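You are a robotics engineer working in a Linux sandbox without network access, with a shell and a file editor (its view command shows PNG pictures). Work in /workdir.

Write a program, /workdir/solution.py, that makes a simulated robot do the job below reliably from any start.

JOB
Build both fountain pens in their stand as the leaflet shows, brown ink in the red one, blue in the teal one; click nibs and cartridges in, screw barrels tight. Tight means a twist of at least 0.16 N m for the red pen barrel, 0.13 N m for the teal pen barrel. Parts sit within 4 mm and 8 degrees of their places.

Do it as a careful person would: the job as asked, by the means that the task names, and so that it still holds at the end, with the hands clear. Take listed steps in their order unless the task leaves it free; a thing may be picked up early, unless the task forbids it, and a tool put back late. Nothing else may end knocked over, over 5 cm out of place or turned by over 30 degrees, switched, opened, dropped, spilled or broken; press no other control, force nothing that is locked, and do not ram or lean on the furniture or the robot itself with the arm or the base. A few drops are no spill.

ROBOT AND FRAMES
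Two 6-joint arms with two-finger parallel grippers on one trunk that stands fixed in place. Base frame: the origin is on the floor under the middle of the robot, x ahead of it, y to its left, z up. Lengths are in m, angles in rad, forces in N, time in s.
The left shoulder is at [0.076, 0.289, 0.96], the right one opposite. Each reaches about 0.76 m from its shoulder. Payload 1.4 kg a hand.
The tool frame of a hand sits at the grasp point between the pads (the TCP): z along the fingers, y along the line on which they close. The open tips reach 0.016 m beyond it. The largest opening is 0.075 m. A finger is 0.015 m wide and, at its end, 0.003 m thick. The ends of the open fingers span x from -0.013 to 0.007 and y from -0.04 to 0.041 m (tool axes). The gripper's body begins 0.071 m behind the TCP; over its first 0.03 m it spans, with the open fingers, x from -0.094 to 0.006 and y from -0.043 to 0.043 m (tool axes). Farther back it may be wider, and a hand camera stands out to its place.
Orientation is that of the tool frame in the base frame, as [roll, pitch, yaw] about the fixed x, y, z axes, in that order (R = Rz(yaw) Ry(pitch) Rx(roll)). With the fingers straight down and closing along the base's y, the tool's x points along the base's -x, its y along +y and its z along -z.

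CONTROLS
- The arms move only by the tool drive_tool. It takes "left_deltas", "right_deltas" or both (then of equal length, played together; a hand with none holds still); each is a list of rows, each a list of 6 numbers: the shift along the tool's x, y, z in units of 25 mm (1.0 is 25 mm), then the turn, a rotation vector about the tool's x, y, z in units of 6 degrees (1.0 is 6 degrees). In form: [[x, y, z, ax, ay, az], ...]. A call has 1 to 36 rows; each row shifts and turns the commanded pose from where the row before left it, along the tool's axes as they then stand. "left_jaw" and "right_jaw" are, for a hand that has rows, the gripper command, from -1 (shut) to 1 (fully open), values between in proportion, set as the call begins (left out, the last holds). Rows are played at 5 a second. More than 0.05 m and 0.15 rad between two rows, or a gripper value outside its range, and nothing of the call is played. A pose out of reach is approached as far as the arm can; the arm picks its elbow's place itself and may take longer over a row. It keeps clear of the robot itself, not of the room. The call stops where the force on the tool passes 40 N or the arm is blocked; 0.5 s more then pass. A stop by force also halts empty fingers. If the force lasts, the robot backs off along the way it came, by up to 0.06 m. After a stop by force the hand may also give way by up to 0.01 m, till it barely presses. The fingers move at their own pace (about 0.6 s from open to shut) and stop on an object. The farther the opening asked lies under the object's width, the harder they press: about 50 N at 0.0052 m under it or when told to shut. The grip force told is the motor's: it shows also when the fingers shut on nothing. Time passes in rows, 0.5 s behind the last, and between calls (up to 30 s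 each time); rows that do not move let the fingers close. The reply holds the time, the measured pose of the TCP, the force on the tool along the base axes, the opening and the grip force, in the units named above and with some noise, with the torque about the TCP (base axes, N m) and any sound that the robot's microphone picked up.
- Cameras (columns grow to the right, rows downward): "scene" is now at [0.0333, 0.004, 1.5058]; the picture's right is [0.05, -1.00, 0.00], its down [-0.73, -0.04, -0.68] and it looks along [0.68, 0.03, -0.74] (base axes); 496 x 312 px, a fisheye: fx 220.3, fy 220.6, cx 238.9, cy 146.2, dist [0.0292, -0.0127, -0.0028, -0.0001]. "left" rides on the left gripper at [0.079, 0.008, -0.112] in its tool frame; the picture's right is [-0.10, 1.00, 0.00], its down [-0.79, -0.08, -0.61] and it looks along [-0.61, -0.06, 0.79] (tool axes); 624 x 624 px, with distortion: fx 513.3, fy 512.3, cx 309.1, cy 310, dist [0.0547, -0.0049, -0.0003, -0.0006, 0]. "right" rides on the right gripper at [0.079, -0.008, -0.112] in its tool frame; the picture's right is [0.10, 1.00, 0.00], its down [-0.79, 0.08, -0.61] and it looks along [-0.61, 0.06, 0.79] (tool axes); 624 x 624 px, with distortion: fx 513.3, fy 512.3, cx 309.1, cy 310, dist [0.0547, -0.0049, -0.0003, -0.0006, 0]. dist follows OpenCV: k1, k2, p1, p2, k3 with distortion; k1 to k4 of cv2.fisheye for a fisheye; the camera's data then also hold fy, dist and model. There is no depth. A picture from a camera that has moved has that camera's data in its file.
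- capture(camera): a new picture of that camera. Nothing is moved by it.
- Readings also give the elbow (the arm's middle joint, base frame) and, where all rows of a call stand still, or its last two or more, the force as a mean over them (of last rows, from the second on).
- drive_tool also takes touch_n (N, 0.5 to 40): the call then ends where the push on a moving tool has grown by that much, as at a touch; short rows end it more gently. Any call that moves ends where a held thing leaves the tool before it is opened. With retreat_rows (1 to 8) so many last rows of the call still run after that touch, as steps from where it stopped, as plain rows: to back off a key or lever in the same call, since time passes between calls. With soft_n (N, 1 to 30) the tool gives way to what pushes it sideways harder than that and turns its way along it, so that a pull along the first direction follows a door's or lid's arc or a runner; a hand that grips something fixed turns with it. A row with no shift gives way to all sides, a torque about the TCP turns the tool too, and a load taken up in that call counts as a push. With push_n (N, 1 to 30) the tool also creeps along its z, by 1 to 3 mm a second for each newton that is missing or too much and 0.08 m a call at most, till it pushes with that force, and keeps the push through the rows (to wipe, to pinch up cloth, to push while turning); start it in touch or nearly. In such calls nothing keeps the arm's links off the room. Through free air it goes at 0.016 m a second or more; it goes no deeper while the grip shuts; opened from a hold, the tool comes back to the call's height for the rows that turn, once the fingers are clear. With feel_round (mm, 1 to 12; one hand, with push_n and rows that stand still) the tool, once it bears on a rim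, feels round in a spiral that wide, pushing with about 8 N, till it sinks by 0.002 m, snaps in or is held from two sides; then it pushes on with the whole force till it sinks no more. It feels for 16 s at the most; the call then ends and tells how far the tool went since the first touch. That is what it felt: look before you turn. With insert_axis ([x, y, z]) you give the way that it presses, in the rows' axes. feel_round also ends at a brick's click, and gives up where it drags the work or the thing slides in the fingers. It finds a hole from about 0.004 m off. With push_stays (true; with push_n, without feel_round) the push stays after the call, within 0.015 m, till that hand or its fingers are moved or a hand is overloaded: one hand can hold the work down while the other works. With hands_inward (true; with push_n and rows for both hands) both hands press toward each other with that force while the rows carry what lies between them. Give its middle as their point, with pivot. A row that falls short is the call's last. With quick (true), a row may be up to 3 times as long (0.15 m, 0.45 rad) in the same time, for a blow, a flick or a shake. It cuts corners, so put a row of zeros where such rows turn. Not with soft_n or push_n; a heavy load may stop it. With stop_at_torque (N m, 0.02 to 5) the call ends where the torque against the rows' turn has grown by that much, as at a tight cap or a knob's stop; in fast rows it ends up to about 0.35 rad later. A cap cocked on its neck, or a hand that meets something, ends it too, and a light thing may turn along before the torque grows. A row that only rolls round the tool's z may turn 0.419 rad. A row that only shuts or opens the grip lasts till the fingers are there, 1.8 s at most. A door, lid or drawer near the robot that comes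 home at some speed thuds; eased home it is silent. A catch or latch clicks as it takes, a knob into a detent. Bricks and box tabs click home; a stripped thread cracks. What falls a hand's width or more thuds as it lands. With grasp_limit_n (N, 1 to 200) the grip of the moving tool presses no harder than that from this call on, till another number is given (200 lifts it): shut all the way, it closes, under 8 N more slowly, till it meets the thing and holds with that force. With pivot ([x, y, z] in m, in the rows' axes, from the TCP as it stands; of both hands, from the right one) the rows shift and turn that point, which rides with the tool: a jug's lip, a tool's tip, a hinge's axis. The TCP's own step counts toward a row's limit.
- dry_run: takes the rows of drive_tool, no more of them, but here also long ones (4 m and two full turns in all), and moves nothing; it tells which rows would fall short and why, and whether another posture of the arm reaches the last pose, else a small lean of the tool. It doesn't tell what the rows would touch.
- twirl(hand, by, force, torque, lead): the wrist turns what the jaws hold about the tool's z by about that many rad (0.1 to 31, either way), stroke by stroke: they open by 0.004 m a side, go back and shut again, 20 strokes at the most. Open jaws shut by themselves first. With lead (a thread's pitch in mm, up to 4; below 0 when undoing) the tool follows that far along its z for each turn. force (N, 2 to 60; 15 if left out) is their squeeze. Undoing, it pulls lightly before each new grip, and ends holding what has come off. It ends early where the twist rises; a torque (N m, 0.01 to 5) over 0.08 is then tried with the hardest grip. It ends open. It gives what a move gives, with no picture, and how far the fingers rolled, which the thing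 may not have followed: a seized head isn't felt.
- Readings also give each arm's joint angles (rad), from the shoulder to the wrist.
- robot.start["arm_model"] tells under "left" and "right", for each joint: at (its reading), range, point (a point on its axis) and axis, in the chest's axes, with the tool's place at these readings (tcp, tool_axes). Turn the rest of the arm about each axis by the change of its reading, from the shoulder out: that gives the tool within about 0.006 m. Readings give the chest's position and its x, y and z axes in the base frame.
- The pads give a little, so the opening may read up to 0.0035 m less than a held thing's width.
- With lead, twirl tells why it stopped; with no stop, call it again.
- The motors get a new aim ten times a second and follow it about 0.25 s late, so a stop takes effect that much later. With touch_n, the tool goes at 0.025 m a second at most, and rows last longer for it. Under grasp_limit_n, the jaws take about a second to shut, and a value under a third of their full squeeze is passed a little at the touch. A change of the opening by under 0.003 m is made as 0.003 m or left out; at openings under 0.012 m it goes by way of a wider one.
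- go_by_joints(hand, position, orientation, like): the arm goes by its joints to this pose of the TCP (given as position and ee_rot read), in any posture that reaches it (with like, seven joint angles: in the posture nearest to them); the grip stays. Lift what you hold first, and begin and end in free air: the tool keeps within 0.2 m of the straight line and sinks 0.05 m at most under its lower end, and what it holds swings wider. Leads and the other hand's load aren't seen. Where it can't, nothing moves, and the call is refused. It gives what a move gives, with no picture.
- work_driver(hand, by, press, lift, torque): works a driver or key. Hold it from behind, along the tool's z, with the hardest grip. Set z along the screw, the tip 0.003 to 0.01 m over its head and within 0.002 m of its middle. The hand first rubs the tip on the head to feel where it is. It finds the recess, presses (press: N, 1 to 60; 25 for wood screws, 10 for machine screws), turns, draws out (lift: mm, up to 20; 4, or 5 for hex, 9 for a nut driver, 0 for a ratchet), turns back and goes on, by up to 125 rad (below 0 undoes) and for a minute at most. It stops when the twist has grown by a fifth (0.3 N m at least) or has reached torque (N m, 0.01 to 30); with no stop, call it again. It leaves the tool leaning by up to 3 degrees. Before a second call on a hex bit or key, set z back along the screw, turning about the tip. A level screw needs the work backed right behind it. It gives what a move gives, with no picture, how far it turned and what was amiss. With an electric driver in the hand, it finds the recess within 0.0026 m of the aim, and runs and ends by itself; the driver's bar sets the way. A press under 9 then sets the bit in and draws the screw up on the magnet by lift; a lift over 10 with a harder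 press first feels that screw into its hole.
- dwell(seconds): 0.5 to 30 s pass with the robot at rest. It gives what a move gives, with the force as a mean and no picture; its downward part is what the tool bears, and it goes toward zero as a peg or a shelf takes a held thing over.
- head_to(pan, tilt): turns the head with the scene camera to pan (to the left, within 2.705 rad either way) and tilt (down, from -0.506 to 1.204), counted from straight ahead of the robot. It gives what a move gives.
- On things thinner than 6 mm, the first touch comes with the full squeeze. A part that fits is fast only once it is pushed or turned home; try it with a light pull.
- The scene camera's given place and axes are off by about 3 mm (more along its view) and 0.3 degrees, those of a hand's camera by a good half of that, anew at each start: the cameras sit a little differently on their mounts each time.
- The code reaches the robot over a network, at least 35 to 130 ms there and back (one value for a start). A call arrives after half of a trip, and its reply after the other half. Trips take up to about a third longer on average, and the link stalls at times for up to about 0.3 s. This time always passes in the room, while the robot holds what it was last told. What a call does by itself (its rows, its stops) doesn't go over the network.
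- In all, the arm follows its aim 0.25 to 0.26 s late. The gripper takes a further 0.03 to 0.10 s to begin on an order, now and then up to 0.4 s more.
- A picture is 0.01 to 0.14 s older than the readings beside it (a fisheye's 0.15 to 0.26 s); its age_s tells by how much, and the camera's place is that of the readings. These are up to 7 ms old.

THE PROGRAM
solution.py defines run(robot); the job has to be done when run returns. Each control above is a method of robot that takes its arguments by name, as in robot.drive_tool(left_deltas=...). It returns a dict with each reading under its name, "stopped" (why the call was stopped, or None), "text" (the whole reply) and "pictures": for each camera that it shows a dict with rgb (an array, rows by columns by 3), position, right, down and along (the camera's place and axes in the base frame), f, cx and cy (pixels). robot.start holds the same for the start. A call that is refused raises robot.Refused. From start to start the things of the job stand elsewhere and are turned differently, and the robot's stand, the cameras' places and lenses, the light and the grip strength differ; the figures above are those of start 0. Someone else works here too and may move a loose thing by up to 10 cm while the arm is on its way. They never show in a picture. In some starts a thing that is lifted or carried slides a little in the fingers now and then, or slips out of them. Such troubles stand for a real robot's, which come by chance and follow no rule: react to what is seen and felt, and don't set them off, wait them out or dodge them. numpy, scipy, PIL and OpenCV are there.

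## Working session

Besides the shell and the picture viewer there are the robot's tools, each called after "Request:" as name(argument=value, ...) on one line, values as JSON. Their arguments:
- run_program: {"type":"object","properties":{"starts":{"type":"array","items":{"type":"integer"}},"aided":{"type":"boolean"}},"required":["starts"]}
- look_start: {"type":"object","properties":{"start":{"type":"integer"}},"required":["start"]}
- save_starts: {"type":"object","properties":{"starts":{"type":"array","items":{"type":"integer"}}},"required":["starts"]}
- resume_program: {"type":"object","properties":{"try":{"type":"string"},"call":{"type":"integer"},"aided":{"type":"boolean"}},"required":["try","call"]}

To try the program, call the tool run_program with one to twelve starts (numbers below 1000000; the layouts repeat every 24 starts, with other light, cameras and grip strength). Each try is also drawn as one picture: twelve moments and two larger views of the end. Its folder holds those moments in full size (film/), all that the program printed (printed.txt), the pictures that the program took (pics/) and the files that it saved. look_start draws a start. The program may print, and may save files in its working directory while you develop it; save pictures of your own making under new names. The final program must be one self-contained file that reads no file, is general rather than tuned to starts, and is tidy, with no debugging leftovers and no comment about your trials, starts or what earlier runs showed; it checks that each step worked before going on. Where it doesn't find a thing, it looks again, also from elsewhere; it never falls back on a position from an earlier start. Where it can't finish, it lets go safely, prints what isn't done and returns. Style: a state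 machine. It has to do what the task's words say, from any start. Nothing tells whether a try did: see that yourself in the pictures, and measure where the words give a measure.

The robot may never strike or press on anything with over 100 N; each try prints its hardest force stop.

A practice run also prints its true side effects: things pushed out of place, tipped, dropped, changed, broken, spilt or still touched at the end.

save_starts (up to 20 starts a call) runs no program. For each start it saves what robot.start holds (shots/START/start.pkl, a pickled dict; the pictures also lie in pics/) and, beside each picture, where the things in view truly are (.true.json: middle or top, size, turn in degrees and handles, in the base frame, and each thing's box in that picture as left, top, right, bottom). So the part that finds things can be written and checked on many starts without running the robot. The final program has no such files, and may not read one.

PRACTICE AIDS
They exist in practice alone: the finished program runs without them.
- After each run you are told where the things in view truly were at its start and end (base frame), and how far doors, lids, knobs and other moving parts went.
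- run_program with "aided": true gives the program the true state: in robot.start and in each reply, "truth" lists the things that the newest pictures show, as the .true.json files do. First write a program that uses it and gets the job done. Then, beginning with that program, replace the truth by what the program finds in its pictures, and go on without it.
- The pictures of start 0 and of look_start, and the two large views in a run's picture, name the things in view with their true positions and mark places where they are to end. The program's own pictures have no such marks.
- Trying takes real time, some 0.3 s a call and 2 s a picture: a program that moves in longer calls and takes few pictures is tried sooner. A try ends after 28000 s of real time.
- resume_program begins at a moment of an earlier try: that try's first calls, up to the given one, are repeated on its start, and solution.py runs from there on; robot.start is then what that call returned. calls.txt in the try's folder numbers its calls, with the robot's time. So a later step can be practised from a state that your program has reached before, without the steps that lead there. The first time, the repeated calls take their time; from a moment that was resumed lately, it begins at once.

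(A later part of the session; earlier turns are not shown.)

```bash
cd /workdir/dev; cat src/e_rig.py; cat src/i_bench.py
```

```text
# ---------------------------------------------------------------------------------------------
# Driving the arms
# ---------------------------------------------------------------------------------------------

STIFFNESS = np.array([80.0, 80.0, 80.0, 10.0, 10.0, 10.0])
FRICTION_BAND = np.array([0.35, 1.5, 1.0, 1.2, 0.92, 0.78]) * DEG
FRICTION_BIAS = np.array([0, -0.25, -0.2, 0, 0, 0]) * DEG
JOINT_SCATTER = np.array([0.06, 0.3, 0.4, 0.3, 0.1, 0.2]) * DEG
TRUST = np.array([0.5, 0.35, 0.3, 0.3, 0.5, 0.4])
FULL_GAP = 0.075
FULL_SQUEEZE = 200
REST_ROW = [0.0] * 6


class Trouble(Exception):
    """A step did not work out."""


def within_range(q):
    return np.clip(q, JOINT_LOW + 0.02, JOINT_HIGH - 0.01)


class Servo:
    """One arm's commanded joints. A joint moves only once its aim leads it by enough to beat its
    friction; that lead is learnt for both ways."""

    def __init__(self, hand, q):
        self.hand, self.aim = hand, q.copy()
        self.forth, self.back = FRICTION_BIAS + FRICTION_BAND, FRICTION_BIAS - FRICTION_BAND

    def load(self, q):
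        """The friction of the shoulder and of the elbow grows with the weight on them."""
        _, points, axes = arm_chain(self.hand, q)
        lever = np.abs(np.cross(axes[1:3], points[4] - points[1:3])[:, 2])
        return np.r_[1, (lever + 0.04) / [0.39, 0.29], 1, 1, 1]

    def lead(self, q, way=0):
        return self.load(q) * np.where(way > 0, self.forth, np.where(way < 0, self.back, (self.forth + self.back) / 2))

    def aims_along(self, q, path):
        """Aims that draw the joints from q through the path, and the way that each joint goes last."""
        lead, way, aims = self.aim - q, np.zeros(6), []
        for goal in path:
            moving = np.abs(goal - q) > 0.015 * DEG
            way = np.where(moving, np.sign(goal - q), way)
            wanted = np.where(moving, self.lead(goal, way), lead)
            if not aims and np.abs(wanted - lead).max() > 0.3 * DEG:
                aims.append(q + lead + 0.9 * (wanted - lead))
            q, lead = np.where(moving, goal, q), wanted
            aims.append(q + lead)
        return aims, way

    def learn(self, before, after, aim, way):
        stuck = np.abs(after - before) < 0.03 * DEG
        surprise = (aim - after + way * stuck * 0.04 * DEG - self.lead(after, way)) / self.load(after)
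        change = np.abs(way) * np.clip(surprise, -DEG, DEG) * np.where(stuck, 0.7, TRUST)
        shared = np.clip(norm(after - before) / (8 * DEG), 0, 0.5)
        self.forth = self.forth + change * np.where(way > 0, 1, shared)
        self.back = self.back + change * np.where(way < 0, 1, shared)
        width = np.clip(self.forth - self.back, 1.2 * FRICTION_BAND, 3.2 * FRICTION_BAND)
        self.forth, self.back = (np.where(way < 0, self.back + width, self.forth),
                                 np.where(way < 0, self.back, self.forth - width))

    def rows(self, aims):
        """The rows of drive_tool that lead through these aims."""
        rows = []
        for aim in aims:
            aim = within_range(aim)
            start, end = forward(self.hand, self.aim), forward(self.hand, aim)
            count = int(max(norm(end.p - start.p) / 0.035, np.abs(aim - self.aim).sum() / 0.14)) + 1
            for share in np.arange(1, count + 1) / count:
                end = forward(self.hand, self.aim + share * (aim - self.aim))
                step = start.inv() @ end
                rows.append(np.r_[step.p / 0.025, vec_of(step.R) / (6 * DEG)].tolist())
                start = end
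            self.aim = aim
        return rows


class Rig:
    """The robot, kept in step with the filter."""

    def __init__(self, robot):
        self.robot = robot
        start = robot.start
        pictures = {hand: start["pictures"].get(hand) or robot.capture(camera=hand)["pictures"][hand] for hand in HANDS}
        views = [View(hand, pictures[hand]) for hand in HANDS]
        self.world = World({view.camera: self.read_pose(start, view.camera).inv() @ view.given for view in views})
        self.reply = None
        self.sounds = ""
        self.take(start)
        for view in views:
            self.world.sight_fingers(view)
        self.servos = {hand: Servo(hand, self.joints(hand)) for hand in HANDS}
        for hand in HANDS:
            self.rest(hand)

    # Readings

    @staticmethod
    def read_pose(reply, hand):
        return Pose(Rotation.from_euler("xyz", reply[hand + "_ee_rot"]).as_matrix(), reply[hand + "_position"])

    def joints(self, hand):
        return self.world.arms[hand].q

    def gap(self, hand):
        return self.world.arms[hand].gap

    def force(self, hand):
        return np.array(self.reply[hand + "_ft_force"])

    def pressed(self, hand):
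        """Whether the force on the tool is more than the joints' friction explains."""
        return self.force(hand)[2] > 8 or norm(self.force(hand)) > 14

    def twist_on(self, hand, line):
        """The torque on the tool about the z axis of a pose."""
        lever = self.world.tool(hand).p - line.p
        return (self.reply[hand + "_torque"] + np.cross(lever, self.force(hand))) @ line.axis

    def take(self, reply):
        self.reply = reply
        self.sounds += str(reply.get("heard") or "")
        for hand in HANDS:
            self.take_joints(hand, np.delete(reply[hand + "_joint angles"], 2), self.read_pose(reply, hand))
            self.world.arms[hand].gap = reply[hand + "_finger_gap"]
        return reply

    def take_joints(self, hand, q, pose):
        """The joint angles are told coarsely; the tool's pose refines them."""
        tool = forward(hand, q)
        weight = np.array([6, 6, 6, 1, 1, 1])
        J = jacobian(hand, q, tool.p) * weight[:, None]
        left = np.r_[pose.p - tool.p, vec_of(pose.R @ tool.R.T)] * weight
        self.world.joints_read(hand, q + np.linalg.solve(J.T @ J + 0.1 * np.eye(6), J.T @ left))

    def picture(self, camera):
        view = View(camera, self.robot.capture(camera=camera)["pictures"][camera])
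        if camera in HANDS:
            self.take_joints(camera, self.joints(camera), view.given @ self.world.arms[camera].mount.inv())
            self.world.sight_fingers(view)
        return view

    def head_picture(self, pan, tilt):
        self.take(self.robot.head_to(pan=pan, tilt=tilt))
        return self.picture("scene")

    # Moves

    def send(self, hand, aims, gap=None, squeeze=FULL_SQUEEZE, wait=0, rest=1):
        """Plays the aims between rows of waiting and of rest; the fingers start for `gap` at once."""
        servo = self.servos[hand]
        rows = [REST_ROW] * wait + servo.rows(aims) + [REST_ROW] * rest
        options = {}
        if gap is not None:
            options = {hand + "_jaw": float(np.clip(2 * gap / FULL_GAP - 1, -1, 1)), "grasp_limit_n": squeeze}
        for first in range(0, len(rows), 36):
            reply = self.take(self.robot.drive_tool(**{hand + "_deltas": rows[first:first + 36]}, **options))
            if reply["stopped"] or "out of reach" in reply["text"]:
                servo.aim = self.joints(hand).copy()
                self.set_aim(hand, servo.aim + servo.lead(servo.aim))
                raise Trouble(f"the {hand} arm was stopped ({reply['stopped'] or 'out of reach'})")

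    def set_aim(self, hand, aim):
        """Sets the commanded joints outright; False if that is refused."""
        aim = within_range(aim)
        tool = forward(hand, aim)
        try:
            self.take(self.robot.go_by_joints(hand=hand, position=tool.p.tolist(), like=np.insert(aim, 2, 0).tolist(),
                                              orientation=Rotation.from_matrix(tool.R).as_euler("xyz").tolist()))
        except self.robot.Refused:
            return False
        self.servos[hand].aim = aim
        return True

    def step_to(self, hand, aim):
        """A short step of the aim in free air. Rows are the second choice: at full reach they lose a little of it."""
        if not self.set_aim(hand, aim):
            self.send(hand, [aim])

    def rest(self, hand):
        """Puts each aim midway in its joint's friction, so that the joint stays put while others move."""
        self.step_to(hand, self.joints(hand) + self.servos[hand].lead(self.joints(hand)))

    def follow(self, hand, path, free=True, **options):
        """Draws the joint readings through the path; in free air the friction is learnt on the way."""
        servo, before = self.servos[hand], self.joints(hand)
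        aims, way = servo.aims_along(before, path)
        self.send(hand, aims, **options)
        if free:
            self.rest(hand)
            if np.abs(self.joints(hand) - path[-1]).max() > 4 * DEG:
                raise Trouble(f"the {hand} arm does not follow")
            servo.learn(before, self.joints(hand), aims[-1], way)

    def nudge(self, hand, step):
        """Moves joints by a small step in free air."""
        servo, before, way = self.servos[hand], self.joints(hand), np.sign(step)
        aim = before + step + servo.lead(before, way)
        self.step_to(hand, aim)
        self.rest(hand)
        servo.learn(before, self.joints(hand), aim, way)

    def readings_for(self, hand, tools):
        path = [self.world.arms[hand].read_joints(tool) for tool in tools]
        if any(joint_margin(q) < 0 for q in path):
            raise Trouble(f"the {hand} arm does not reach that far")
        return path

    def slide(self, hand, goal, **options):
        """Goes straight to a true tool pose."""
        start = self.world.tool(hand)
        count = int(max(norm(goal.p - start.p), 0.1 * norm(vec_of(start.R.T @ goal.R))) / 0.008) + 1
        tools = [start.toward(goal, (i + 1) / count) for i in range(count)]
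        self.follow(hand, self.readings_for(hand, tools), **options)

    def travel(self, hand, goal, widening=0.15, **options):
        """Goes round everything to a true tool pose; False if there is no way."""
        q = self.world.arms[hand].read_joints(goal)
        gap = max(self.gap(hand), options.get("gap") or 0)
        route = plan_route(Room(self.world, hand), q, gap, widening) if joint_margin(q) > 0 else None
        if route:
            self.follow(hand, route, **options)
        return bool(route)

    def park(self, hand):
        goal = self.world.arms[hand].tool(parked(hand))
        if norm(self.world.tool(hand).p - goal.p) < 0.04:
            return
        if not any(self.travel(hand, goal, widening) for widening in (0.15, 0.04, 0, -0.04)):
            raise Trouble(f"the {hand} arm has no free way back")

    def miss(self, hand, goal, point):
        """The shift of a point in the tool's frame, and the turn, that are left to the goal."""
        tool = self.world.tool(hand)
        return goal @ point - tool @ point, vec_of(goal.R @ tool.R.T)

    def settle(self, hand, goal, tolerance, point=(0, 0, 0), slack=(UP, 1.0), turn=2 * DEG, tries=6):
        """Brings a point of the tool to its place in the goal pose, and tells how far off it stays. Along the
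        direction in `slack` it may be that many times further off, and it may be turned by `turn`.
        Each joint that moves adds its own scatter, so as few move as will do."""
        direction, times = slack
        weight = np.diag([1, 1, 1] + [tolerance / turn] * 3)
        weight[:3, :3] -= (1 - 1 / times) * np.outer(direction, direction)
        for attempt in range(tries + 1):
            wanted = weight @ np.concatenate(self.miss(hand, goal, point))
            off = max(norm(np.cross(wanted[:3], direction)), abs(wanted[:3] @ direction), norm(wanted[3:]))
            if off < tolerance * (1 + 0.07 * attempt) or attempt == tries or (attempt and self.pressed(hand)):
                return off
            J = weight @ jacobian(hand, self.world.arms[hand].true_joints(self.joints(hand)), self.world.tool(hand) @ point)
            used = np.array(list(itertools.product((0, 1), repeat=6))[1:])
            normal = J.T @ J * used[:, None] * used[..., None] + 1e-6 * np.eye(6)
            steps = np.linalg.solve(normal, (J.T @ wanted * used)[..., None])[..., 0]
            cost = norm(steps @ J.T - wanted) ** 2 + used @ (norm(J.T) * JOINT_SCATTER) ** 2
            self.nudge(hand, steps[cost.argmin()] * used[cost.argmin()])

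    def on_shoulder_arc(self, hand, tool, height):
        """The pose that the shoulder alone takes a tool pose to, this much higher up. With only one joint
        moving, friction cannot bend the tool's path."""
        _, points, axes = arm_chain(hand, self.world.arms[hand].true_joints(self.joints(hand)))
        shoulder, axis = self.world.arms[hand].base @ points[1], self.world.arms[hand].base.R @ axes[1]
        return tool.turned(rot_vec(axis * height / np.cross(axis, tool.p - shoulder)[2]), shoulder)

    def swing(self, hand, height):
        """Raises or lowers the tool by the shoulder alone."""
        q, tool = self.joints(hand), forward(hand, self.joints(hand))
        step = np.eye(6)[1] * height / jacobian(hand, q, tool.p)[2, 1]
        self.follow(hand, [q + share * step for share in np.linspace(0.2, 1, 5)], free=False)

    def jaw(self, hand, gap, squeeze=FULL_SQUEEZE):
        self.send(hand, [], gap, squeeze, rest=2 if squeeze == FULL_SQUEEZE else 6)

    def relax(self, hand):
        """Takes the strain out of the arm, so that it does not jump when the fingers open."""
        self.send(hand, [self.joints(hand) + self.servos[hand].lead(self.joints(hand))])

    def load_lead(self, hand, q, point, force):
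        """How far the aims must lead for the tool to bear with a force on a point of it."""
        true = self.world.arms[hand].true_joints(q)
        return jacobian(hand, true, forward(hand, true) @ point)[:3].T @ force / STIFFNESS

    def bearing_aim(self, hand, goal, point, force):
        """The aim at which the tool, stopped at the goal on its way down, bears on a point with this force."""
        q, above = self.readings_for(hand, [goal, goal.shifted(5 * MM * UP)])
        return q + self.servos[hand].lead(q, np.sign(q - above) * np.any(force)) + self.load_lead(hand, q, point, force)
# ---------------------------------------------------------------------------------------------
# The things on the table
# ---------------------------------------------------------------------------------------------

LEVEL = np.array([1, 1, 0])


class Bench:
    """The stand, the holders and the parts, and how they are found."""

    def __init__(self, world):
        self.world = world
        self.stand = Thing("stand", STAND)
        self.holders = [Thing("holder", HOLDER), Thing("holder", HOLDER)]
        self.parts = []
        for pen in (RED, TEAL):
            base = self.stand
            for kind in (CAP, NIB, INK, BARREL):
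                self.parts.append(Part(kind, INK_FOR[pen] if kind is INK else pen, base))
                base = base if kind is INK else self.parts[-1]
        self.overview = None

    def of_kind(self, kind):
        return [part for part in self.parts if part.kind is kind]

    def survey(self, view):
        """Finds the big things in a picture of the head's camera; False if one is missing."""
        world, eye = self.world, self.world.eye(view)
        solids, found = [], []
        for shape, pattern, least in ((LEAFLET, LEAFLET_PATTERN, 0.55), (STAND, STAND_PATTERN, 1.0),
                                      (HOLDER, HOLDER_PATTERN, 0.58), (HOLDER, HOLDER_PATTERN, 0.58)):
            score, pose = pattern.spot(view, eye, solids)
            if score < least:
                return False
            solids.append((shape, pose))
            found.append(pose)
        first = self.stand.local is None
        poses = found[1:2] + (self.stock(view, found[2:]) if first else self.match_holders(found[2:]))
        world.scenery = solids[:1]
        for thing, pose in zip([self.stand] + self.holders, poses):
            world.put(thing, None, pose, 1.5 * DEG * UP, 5 * MM * LEVEL)
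        if first:
            for holder in self.holders:
                world.put(Thing("peg", PEG), holder, BARREL.slot, 0, 0)
            for part in self.parts:
                if part.holder:
                    self.put_in_slot(part, part.holder)
        self.overview = view
        return True

    def stock(self, view, poses):
        """Tells which way round the holders stand and which parts each one has; gives their poses."""
        def fits(part, pose):
            nearby = [(pose @ part.kind.slot).shifted(shift) for shift in np.mgrid[-2:3, -4:5, :1].reshape(3, -1).T * 3 * MM]
            return likeness(view, self.world.eye(view), part.shape, nearby, HOLDER.height - part.kind.slot.p[2] + 3 * MM).max()

        def best_order(parts, poses):
            return max((sum(map(fits, order, poses)), i, order) for i, order in enumerate((parts, parts[::-1])))

        ways = itertools.product(*[(pose, pose @ Pose(rot_z(np.pi))) for pose in poses])
        poses = max(ways, key=lambda way: sum(best_order(self.of_kind(kind), way)[0] for kind in (CAP, BARREL)))
        for kind in (CAP, INK, BARREL):
            for part, holder in zip(best_order(self.of_kind(kind), poses)[2], self.holders):
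                part.holder = holder
        return list(poses)

    def match_holders(self, poses):
        """The poses in the order of the holders, each the way round that it was before."""
        poses = min((poses, poses[::-1]), key=lambda order: sum(norm(pose.p - holder.local.p)
                                                                for pose, holder in zip(order, self.holders)))
        return [pose if pose.R[:, 0] @ holder.local.R[:, 0] > 0 else pose @ Pose(rot_z(np.pi))
                for pose, holder in zip(poses, self.holders)]

    def put_in_slot(self, part, holder):
        self.world.put(part, holder, part.kind.slot, 1 * DEG * LEVEL, 0.4 * MM, 10 * MM)

    def put_in_base(self, part, rise, doubt):
        self.world.put(part, part.base, part.seat.shifted(rise * UP), 1.5 * DEG * LEVEL,
                       0.3 * MM * LEVEL + doubt * UP, min(part.kind.entry, 30 * MM) / 2)

    def find_lying(self, view, part):
        """Looks in a picture for a part that lies about."""
        score, pose = spot_lying(self.world, view, part)
        if score < 0.2:
            return False
        if view.fisheye:
            self.world.put(part, None, pose, [DEG, DEG, 8 * DEG], 5 * MM * LEVEL + 0.3 * MM * UP, part.shape.centre[2])
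            return True
        return self.world.adopt(view, part, pose, [DEG, DEG, 10 * DEG], 10 * MM * LEVEL + 0.3 * MM * UP)

    def find_standing(self, view, part):
        """Looks in a hand's picture for a part in its base or in its holder."""
        for holder in [None] + (self.holders if part.holder else []):
            if holder:
                self.put_in_slot(part, holder)
            else:
                self.put_in_base(part, part.kind.loose, 4 * MM)
            if self.world.refit(view, part):
                return True
            self.world.forget(part)
        return False

    def footprint(self):
        """The corners of the big things; what lies between them is surely table."""
        solids = [(thing.shape, self.world.pose(thing)) for thing in [self.stand] + self.holders] + self.world.scenery
        return np.vstack([pose @ shape.corners for shape, pose in solids])

    def search_spots(self):
        spots = table_grid(0.14)
        return spots[Convex(self.footprint()).distance(spots + MM * UP) < 0.13]

    def free_spots(self, room):
        """Points of the table that are this far from all things: between them or, where the head sees table, before them."""
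        world, view, corners, spots = self.world, self.overview, self.footprint(), table_grid(0.035)
        solids = [(thing.shape, world.pose(thing)) for thing in world.things if thing.parent not in HANDS] + world.scenery
        free = np.min([shape.distance(pose.inv() @ (spots + 2 * MM * UP)) for shape, pose in solids], 0) > room
        around = view.pixels(view.given.inv() @ (spots[:, None] + circle(np.zeros(3), 0.05, 0.03)[0]))
        pale = bilinear(view.colour_map(PALE, 1), around).min(1) > 0.4
        between, before = (Convex(np.vstack([corners, corners - ahead * EX])).distance(spots + MM * UP) < 0 for ahead in (0, 0.13))
        spots = spots[free & (between | before & pale)]
        return spots[np.argsort(norm(spots - HANDY_SPOT))[:30]]


def table_grid(step):
    return np.mgrid[0.2:0.8:step, -0.49:0.5:step, :1].reshape(3, -1).T + TABLE * UP
```

```bash
cd /workdir/dev; cat src/h_grips.py; cat src/f2_kinds.py
```

```text
# ---------------------------------------------------------------------------------------------
# Grips
# ---------------------------------------------------------------------------------------------

FINGERTIP = mirrored([(7, 0, 16), (7, 2.8, 16), (-5, 0, 16), (-5, 2.8, 16)], 1)


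def is_lying(pose):
    return abs(pose.axis[2]) < 0.5


def trued(pose):
    """The same round part with its x down if it lies, or ahead if it stands."""
    across = unit(np.cross(pose.axis, -UP if is_lying(pose) else EX))
    return Pose(np.array([np.cross(across, pose.axis), across, pose.axis]).T, pose.p)


class Grip:
    """The fingers on a part: `tilt` is the angle between them and its axis, `spin` their way round it,
    and the axis passes between the pads at this height of the part, `pad` beyond the TCP.
    A lying part may be taken askew; it then swings into line as the fingers shut."""

    def __init__(self, hand, tilt, spin, height, pad=0.0, skew=0.0):
        self.hand, self.tilt, self.spin, self.height, self.pad, self.skew = hand, tilt, spin, height, pad, skew
        self.on_part = Pose(rot_x(-skew) @ tool_axes(spin, tilt), height * UP) @ Pose(p=-pad * UP)

    def tool(self, part_pose, back=0.0):
        tool = trued(part_pose) @ self.on_part
        return Pose(tool.R, tool.along(-back))

    def spun(self, spin):
        return Grip(self.hand, self.tilt, spin, self.height, self.pad)

    def raised(self, height):
        return Grip(self.hand, self.tilt, self.spin, self.height + height, self.pad)

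    def part_in_tool(self):
        return self.tool(Pose()).inv()


def lying_grip(hand, shape, tilt, lean, height, skew=0.0):
    """A grip whose shut fingertips end just over the table, or None if they would hardly pass the axis."""
    spin = lean + (np.pi if tilt < 0 else 0)
    tool = Grip(hand, tilt, spin, height).tool(lying_pose(np.zeros(3), 0, 0))
    radius = shape.radius_at(np.array([height]))[0]
    tips = FINGERTIP + [0, radius, 0]
    lowest = (tool @ np.vstack([tips, tips * [1, -1, 1]]))[:, 2].min()
    pad = max(2 * MM, (lowest + shape.radius - 0.7 * MM) / tool.axis[2])
    return Grip(hand, tilt, spin, height, pad, skew) if pad < 15.5 * MM - 0.3 * radius else None


def standing_grip(hand, tilt, spin, reach, pad=10 * MM):
    """A grip whose fingertips come down to this height of the part."""
    lowest = (FINGERTIP[:, 0] * np.sin(tilt) + (FINGERTIP[:, 2] - pad) * np.cos(tilt)).max()
    return Grip(hand, tilt, spin, reach + lowest, pad)


def carrying(held, target, spin):
    """The tool pose that brings a round part, held at this pose in the fingers, to the target."""
    R = tool_axes(0, np.arctan2(-held.axis[0], -held.axis[2]))
    R = trued(target).R @ rot_z(spin) @ rot_between(R @ held.axis, UP) @ R
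    return Pose(R, target.p - R @ held.p)


def opening_for(part):
    return 2 * part.shape.radius + (13 if part.parent is None else 16) * MM


def sink(arm, tool):
    """How far the aim leads the tool for each newton that it presses down with."""
    return (jacobian(arm.hand, arm.joints_at(tool), tool.p)[2] ** 2 / STIFFNESS).sum()


SPINS = np.arange(0, 360, 10) * DEG
STANDING_TILTS = np.array([20, 30, 10, 40, 0, 50, 60, -20, -35, -50]) * DEG
LYING_TILTS = np.array([55, 60, 65, 70, -55, -60, -65, -70, -75]) * DEG
STEEP_TILTS = np.outer([1, -1], np.arange(50, 131, 10)).ravel() * DEG
LEANS = np.array([0, 8, -8, 16, -16, 24, -24]) * DEG
SKEWS = np.array([0, 15, -15, 30, -30]) * DEG
SEAT_ROOM = 0.02
PRESS_DIP = 0.045
HANDY_SPOT = np.array([0.36, 0, TABLE])


def placing_room(world, hand, part):
    return Room(world, hand, [part, part.cap.base] + world.family(part.cap), without_other_arm=True,
                dip=PRESS_DIP * (part.kind is INK))


def can_place(world, part, tool):
    """Whether the arm still has the room to bring a held part to its seat with this tool pose."""
    room, q = placing_room(world, part.parent, part), world.arms[part.parent].read_joints(tool)
    return joint_margin(q) > 0.04 and room.path_clearance([q], 2 * part.shape.radius)[0] > -MM


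def placing_spin(world, hand, part, held):
    """The score and the spin of the best way to bring a part, held at this pose in the fingers, to its seat."""
    if (held.inv() @ (12 * MM * UP))[2] < part.kind.reach - 7 * MM:
        return -np.inf, 0.0
    places = [part.place(world, rise) for rise in (part.kind.lowered, part.kind.entry + SEAT_ROOM)]
    options = [[carrying(held, place, spin) for place in places] for spin in SPINS]
    options = [tools + [tools[0] @ Pose(p=-0.035 * UP)] for tools in options]
    room = placing_room(world, hand, part)
    scores = rate_poses(room, options, 2 * part.shape.radius + 10 * MM, [(part.shape, held)])
    if part.kind is INK:
        scores -= [150 * sink(room.arm, tools[0]) - 0.4 if np.isfinite(score) else 0 for score, tools in zip(scores, options)]
    return scores.max(), SPINS[scores.argmax()]


def rate_grips(world, part, grips, poses, lift=0.0):
    """Scores grips of one hand, each on the part at its own pose."""
    lying = is_lying(poses[0])
    in_base = part.parent is part.base
    touching = [part] if lying else [part, part.parent] + in_base * world.family(part.cap)
    floor = poses[0].along(part.kind.waist)[2] - part.shape.radius if lying else None
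    room = Room(world, grips[0].hand, touching, without_other_arm=True, floor=floor, dip=PRESS_DIP * in_base)
    options = [[grip.tool(pose), grip.tool(pose, 0.025), grip.tool(pose, 0.06), grip.tool(pose).shifted(lift * UP)]
               for grip, pose in zip(grips, poses)]
    scores = rate_poses(room, options, opening_for(part), [])
    return scores - [0.8 * abs(np.sin(grip.spin)) + abs(grip.skew) + 20 * abs(grip.height - part.kind.waist) if lying
                     else 0.4 * abs(grip.tilt - 20 * DEG) for grip in grips]


def grips_for(part, hand, pose, tilt, awkward=False):
    if not is_lying(pose):
        return [standing_grip(hand, tilt, spin, part.kind.reach) for spin in SPINS]
    heights = [part.kind.waist] + awkward * [0.55 * part.shape.length, 0.9 * part.shape.length]
    grips = [lying_grip(hand, part.shape, tilt, *way) for way in itertools.product(LEANS, heights, SKEWS if awkward else [0])]
    return [grip for grip in grips if grip]


def best_grips(world, part, tilts, lift=0.0, awkward=False):
    """For each hand and tilt that will do, the score and the best grip on the part where it is."""
    pose, found = world.pose(part), []
    for hand, tilt in itertools.product(HANDS, tilts):
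        grips = grips_for(part, hand, pose, tilt, awkward) if norm(pose.p - arm_base(hand)) < 0.8 else []
        if grips:
            scores = rate_grips(world, part, grips, [pose] * len(grips), lift)
            found.append((scores.max(), grips[scores.argmax()]))
    return [(score, grip) for score, grip in found if np.isfinite(score)]


def ranked(pairs):
    return [item for score, item in sorted(pairs, key=lambda pair: -pair[0]) if np.isfinite(score)]


def fetching_grips(world, part):
    """Grips on a part with which it can also be put in its place, the best first."""
    tilts = LYING_TILTS if is_lying(world.pose(part)) else STANDING_TILTS
    rated = [((score, placing_spin(world, grip.hand, part, grip.part_in_tool())[0]), grip)
             for score, grip in best_grips(world, part, tilts, lift=0.04)]
    return ranked((sum(scores) + min(scores), grip) for scores, grip in rated)


def moving_grips(world, part):
    """Grips on a lying part that will do to lay it down elsewhere, the best first."""
    found = best_grips(world, part, STEEP_TILTS, 0.04)
    if not any(score > 0.4 for score, grip in found):
        found = best_grips(world, part, STEEP_TILTS, 0.04, awkward=True)
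    return ranked((score - 0.5 * abs(np.cos(grip.tilt)), grip) for score, grip in found)


def pressing_grips(world, part):
    """Grips on a part that stands in its base, those that can press hardest first."""
    return ranked((score - 300 * sink(world.arms[grip.hand], grip.tool(world.pose(part))), grip)
                  for score, grip in best_grips(world, part, STANDING_TILTS))


def grip_on(part):
    """The grip in which a held part is, as it would be if the part lay level on the table."""
    held = part.local
    height = -held.p[0] / held.axis[0] if abs(held.axis[0]) > 0.2 else part.kind.waist
    tilt = np.arctan2(-held.axis[0], -held.axis[2])
    return Grip(part.parent, tilt, np.pi if tilt < 0 else 0, height, held.along(height)[2])


def laying_poses(world, part, spots):
    """Where to lay a held part down, so that a grip for putting it in is then to be had."""
    poses = [lying_pose(spot + part.shape.radius * UP, part.kind.waist, direction)
             for spot in spots for direction in np.arange(0, 360, 20) * DEG]
    if not poses:
        return []
    scores = rate_grips(world, part, [grip_on(part)] * len(poses), poses)
    poses, scores = [pose for pose, score in zip(poses, scores) if np.isfinite(score)], scores[np.isfinite(scores)]
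    then = np.full(len(poses), -np.inf)
    for hand, tilt in itertools.product(HANDS, LYING_TILTS if poses else []):
        for after in grips_for(part, hand, poses[0], tilt)[:1]:
            placing = placing_spin(world, hand, part, after.part_in_tool())[0]
            if np.isfinite(placing):
                then = np.maximum(then, placing + rate_grips(world, part, [after] * len(poses), poses))
    return ranked(zip(scores + np.maximum(2 * then, -2) - [norm(pose.p - HANDY_SPOT) for pose in poses], poses))


# Screwing takes both hands, since the pen turns freely in its socket. These are the tilts and the heights
# over the cap's foot of the hand that holds and of the hand that turns.
HOLDS = list(itertools.product(np.array([-65, -55, -45, -36, -28, 64, 68, 71, 73]) * DEG, (59 * MM, 47 * MM)))
TURNS = list(itertools.product(np.array([-40, 0, 15, 24, 36, 50, 58, 65, 72, 80, 92]) * DEG, (122 * MM, 136 * MM)))
HOLD_PAD = 11 * MM
TURN_PAD = 9 * MM
TURN_GAP = 28 * MM
THREAD = 3 * 2 * np.pi


def hand_points(gap, fine):
    points = [piece.skin(3 * MM) if fine else piece.wire(7 * MM) for piece in FINGERS[1]]
    finger = np.vstack(points) + gap / 2 * EY
    body = [piece.skin(5 * MM) if fine else piece.wire(12 * MM) for piece in PALM + CAMERA_BODY]
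    return np.vstack([finger, finger * [1, -1, 1]] + body)


@functools.cache
def room_between_hands():
    """The room between the hands for each hold, each turning grip and each spin of one against the other."""
    trees = [cKDTree(hand_points(gap, True)) for gap in (15 * MM, TURN_GAP)]
    wires = [hand_points(gap, False) for gap in (TURN_GAP, 15 * MM)]
    table = np.zeros((len(HOLDS), len(TURNS), len(SPINS)))
    for (i, hold), (j, turn), k in itertools.product(enumerate(HOLDS), enumerate(TURNS), range(len(SPINS) // 2 + 1)):
        between = (Grip(None, hold[0], 0, hold[1], HOLD_PAD).part_in_tool()
                   @ Grip(None, turn[0], SPINS[k], turn[1], TURN_PAD).tool(Pose()))
        table[i, j, k] = table[i, j, -k] = min(
            (np.minimum(tree.query(pose @ wire, distance_upper_bound=0.02)[0], 0.02) - 0.03 * norm(wire)).min()
            for tree, wire, pose in zip(trees, wires, (between, between.inv())))
    return table


class Screwing:
    """A grip that holds the cap, one that turns the barrel, the angle of a stroke, and what the strokes have felt."""

    def __init__(self, hold, turn, angle):
        self.hold, self.turn, self.angle = hold, turn.raised(-NIB.seat - BARREL.seat), angle
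        self.squeeze, self.free_twists, self.twists = 28, [], []

    def stroke(self, barrel, end=None):
        """The tool poses of a stroke, in which the barrel may be eased from its pose to another."""
        start, end = (Pose(p=pose.along(self.turn.height) - self.turn.height * UP) for pose in (barrel, end or barrel))
        return [self.turn.spun(self.turn.spin - share * self.angle).tool(start.toward(end, min(1, 2 * share)))
                for share in np.linspace(0, 1, int(self.angle / (6 * DEG)) + 1)]

    def forearms_clear(self, world, pen):
        holder, turner = world.arms[self.hold.hand], world.arms[self.turn.hand]
        holding = holder, holder.joints_at(self.hold.tool(pen))
        turning = [(turner, turner.joints_at(tool)) for tool in self.stroke(pen.shifted((NIB.seat + BARREL.seat) * UP))[::2]]
        return all(room_between(arm_balls(*one), arm_balls(*other, True)) > 0.025
                   for turn in turning for one, other in ((holding, turn), (turn, holding)))

    def felt(self, twist, turned, needed):
        """Notes a stroke's twist. What is read while the thread still runs free is the arms' own friction.
        If the fingers slip too soon on the seated barrel, they squeeze harder next time."""
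        if turned < 0.88 * THREAD:
            self.free_twists.append(twist)
            return
        self.twists.append(twist - np.median(self.free_twists[-9:]))
        if (self.twists[-1] > 0.08 or turned > 1.1 * THREAD) and max(self.twists[-2:]) < 1.5 * needed:
            self.squeeze += 5

    def is_tight(self, needed):
        """Two of the last strokes well over the twist that is needed or, if the fingers give no more, just over."""
        second_best = sorted(([0] * 4 + self.twists)[-4:])[2]
        return second_best > needed * (1.35 if self.squeeze < 60 else 1.0)


def screwing_plans(world, cap):
    """Ways to screw the barrel onto the pen with this cap, the best first."""
    pen = Pose(p=world.pose(cap).p)
    plans = []
    for hand in HANDS:
        holds = [Grip(hand, tilt, spin, height, HOLD_PAD) for tilt, height in HOLDS for spin in SPINS]
        turns = [Grip(OTHER[hand], tilt, spin, height, TURN_PAD) for tilt, height in TURNS for spin in SPINS]
        hold_scores, turn_scores = (
            rate_poses(Room(world, grips[0].hand, world.family(cap), without_other_arm=True),
                       [[grip.tool(pen), grip.tool(pen, 0.04)] for grip in grips], TURN_GAP, [], need=MM)
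            for grips in (holds, turns))
        for i in np.flatnonzero(hold_scores > 0):
            between = np.roll(room_between_hands()[i // len(SPINS)], i % len(SPINS), 1)
            worst = np.minimum(turn_scores.reshape(between.shape), (between - 2 * MM) / (10 * MM))
            worst = np.minimum(worst, min(hold_scores[i], 0.8))
            for steps in range(1, 11):
                worst = np.minimum(worst, np.roll(worst, 1, 1))
                if steps >= 2 and worst.max() > 0:
                    score = worst.max() + 0.1 * hold_scores[i] - 1.6 / steps
                    plans.append((score, Screwing(holds[i], turns[worst.argmax()], steps * SPINS[1])))
    return list(itertools.islice((plan for plan in ranked(plans) if plan.forearms_clear(world, pen)), 20))
# ---------------------------------------------------------------------------------------------
# The parts
# ---------------------------------------------------------------------------------------------


class Kind:
    """A kind of part. Heights are in mm: `seat` on its base; over that, `entry` where it first meets the
    base, `lowered` where the fingers let it go, and `loose` where it then rests. On the part itself, the
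    fingertips come down to `reach`, or take it at `waist` if it lies. `slot` is its place in a holder."""

    def __init__(self, name, shape, slot=None, **heights):
        self.name, self.shape = name, shape
        self.slot = slot and Pose(p=np.array(slot) * MM)
        self.seat, self.entry, self.lowered, self.loose, self.reach, self.waist = (
            heights[key] * MM for key in ("seat", "entry", "lowered", "loose", "reach", "waist"))


CAP = Kind("cap", cap_shape, (25, 0, 24), seat=8, entry=24, lowered=3, loose=0, reach=33, waist=49)
NIB = Kind("nib section", nib_shape, seat=21, entry=39, lowered=9, loose=1.3, reach=43, waist=46)
INK = Kind("cartridge", cartridge_shape, (-25, 0, 34), seat=51, entry=11, lowered=2, loose=5, reach=18, waist=29)
BARREL = Kind("barrel", barrel_shape, (75, 0, 46), seat=51, entry=38, lowered=4, loose=3, reach=24, waist=34)
COLOUR_NAMES = {RED: "red", TEAL: "teal", BROWN: "brown", BLUE: "blue"}
INK_FOR = {RED: BROWN, TEAL: BLUE}


class Part(Thing):
    def __init__(self, kind, colour, base):
        super().__init__(f"{COLOUR_NAMES[colour]} {kind.name}", kind.shape(colour), colour)
        self.kind, self.base = kind, base
        self.seat = Pose(p=(SOCKET_X[colour] if kind is CAP else 0, 0, kind.seat))
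        self.cap = self if kind is CAP else base.cap
        self.holder = None
        self.clicked = self.tight = self.done = False
        self.troubles = self.turned = 0

    @property
    def held(self):
        return self.parent in HANDS

    def place(self, world, rise=0.0):
        """Its pose in the room once it is in, or this far above that."""
        return world.pose(self.base) @ self.seat.shifted(rise * UP)

    def offset(self, world):
        """Where its foot is against where it belongs."""
        return self.place(world).inv() @ world.pose(self).p

    def has_entered(self, world):
        offset = self.offset(world)
        return offset[2] < self.kind.entry - 2.2 * MM and norm(offset[:2]) < 5 * MM

    def in_mouth(self, world):
        """A cartridge is gripped by the nib section as soon as its neck is in."""
        offset = self.offset(world)
        return self.kind is INK and offset[2] < self.kind.entry + MM and norm(offset[:2]) < 1.5 * MM
```

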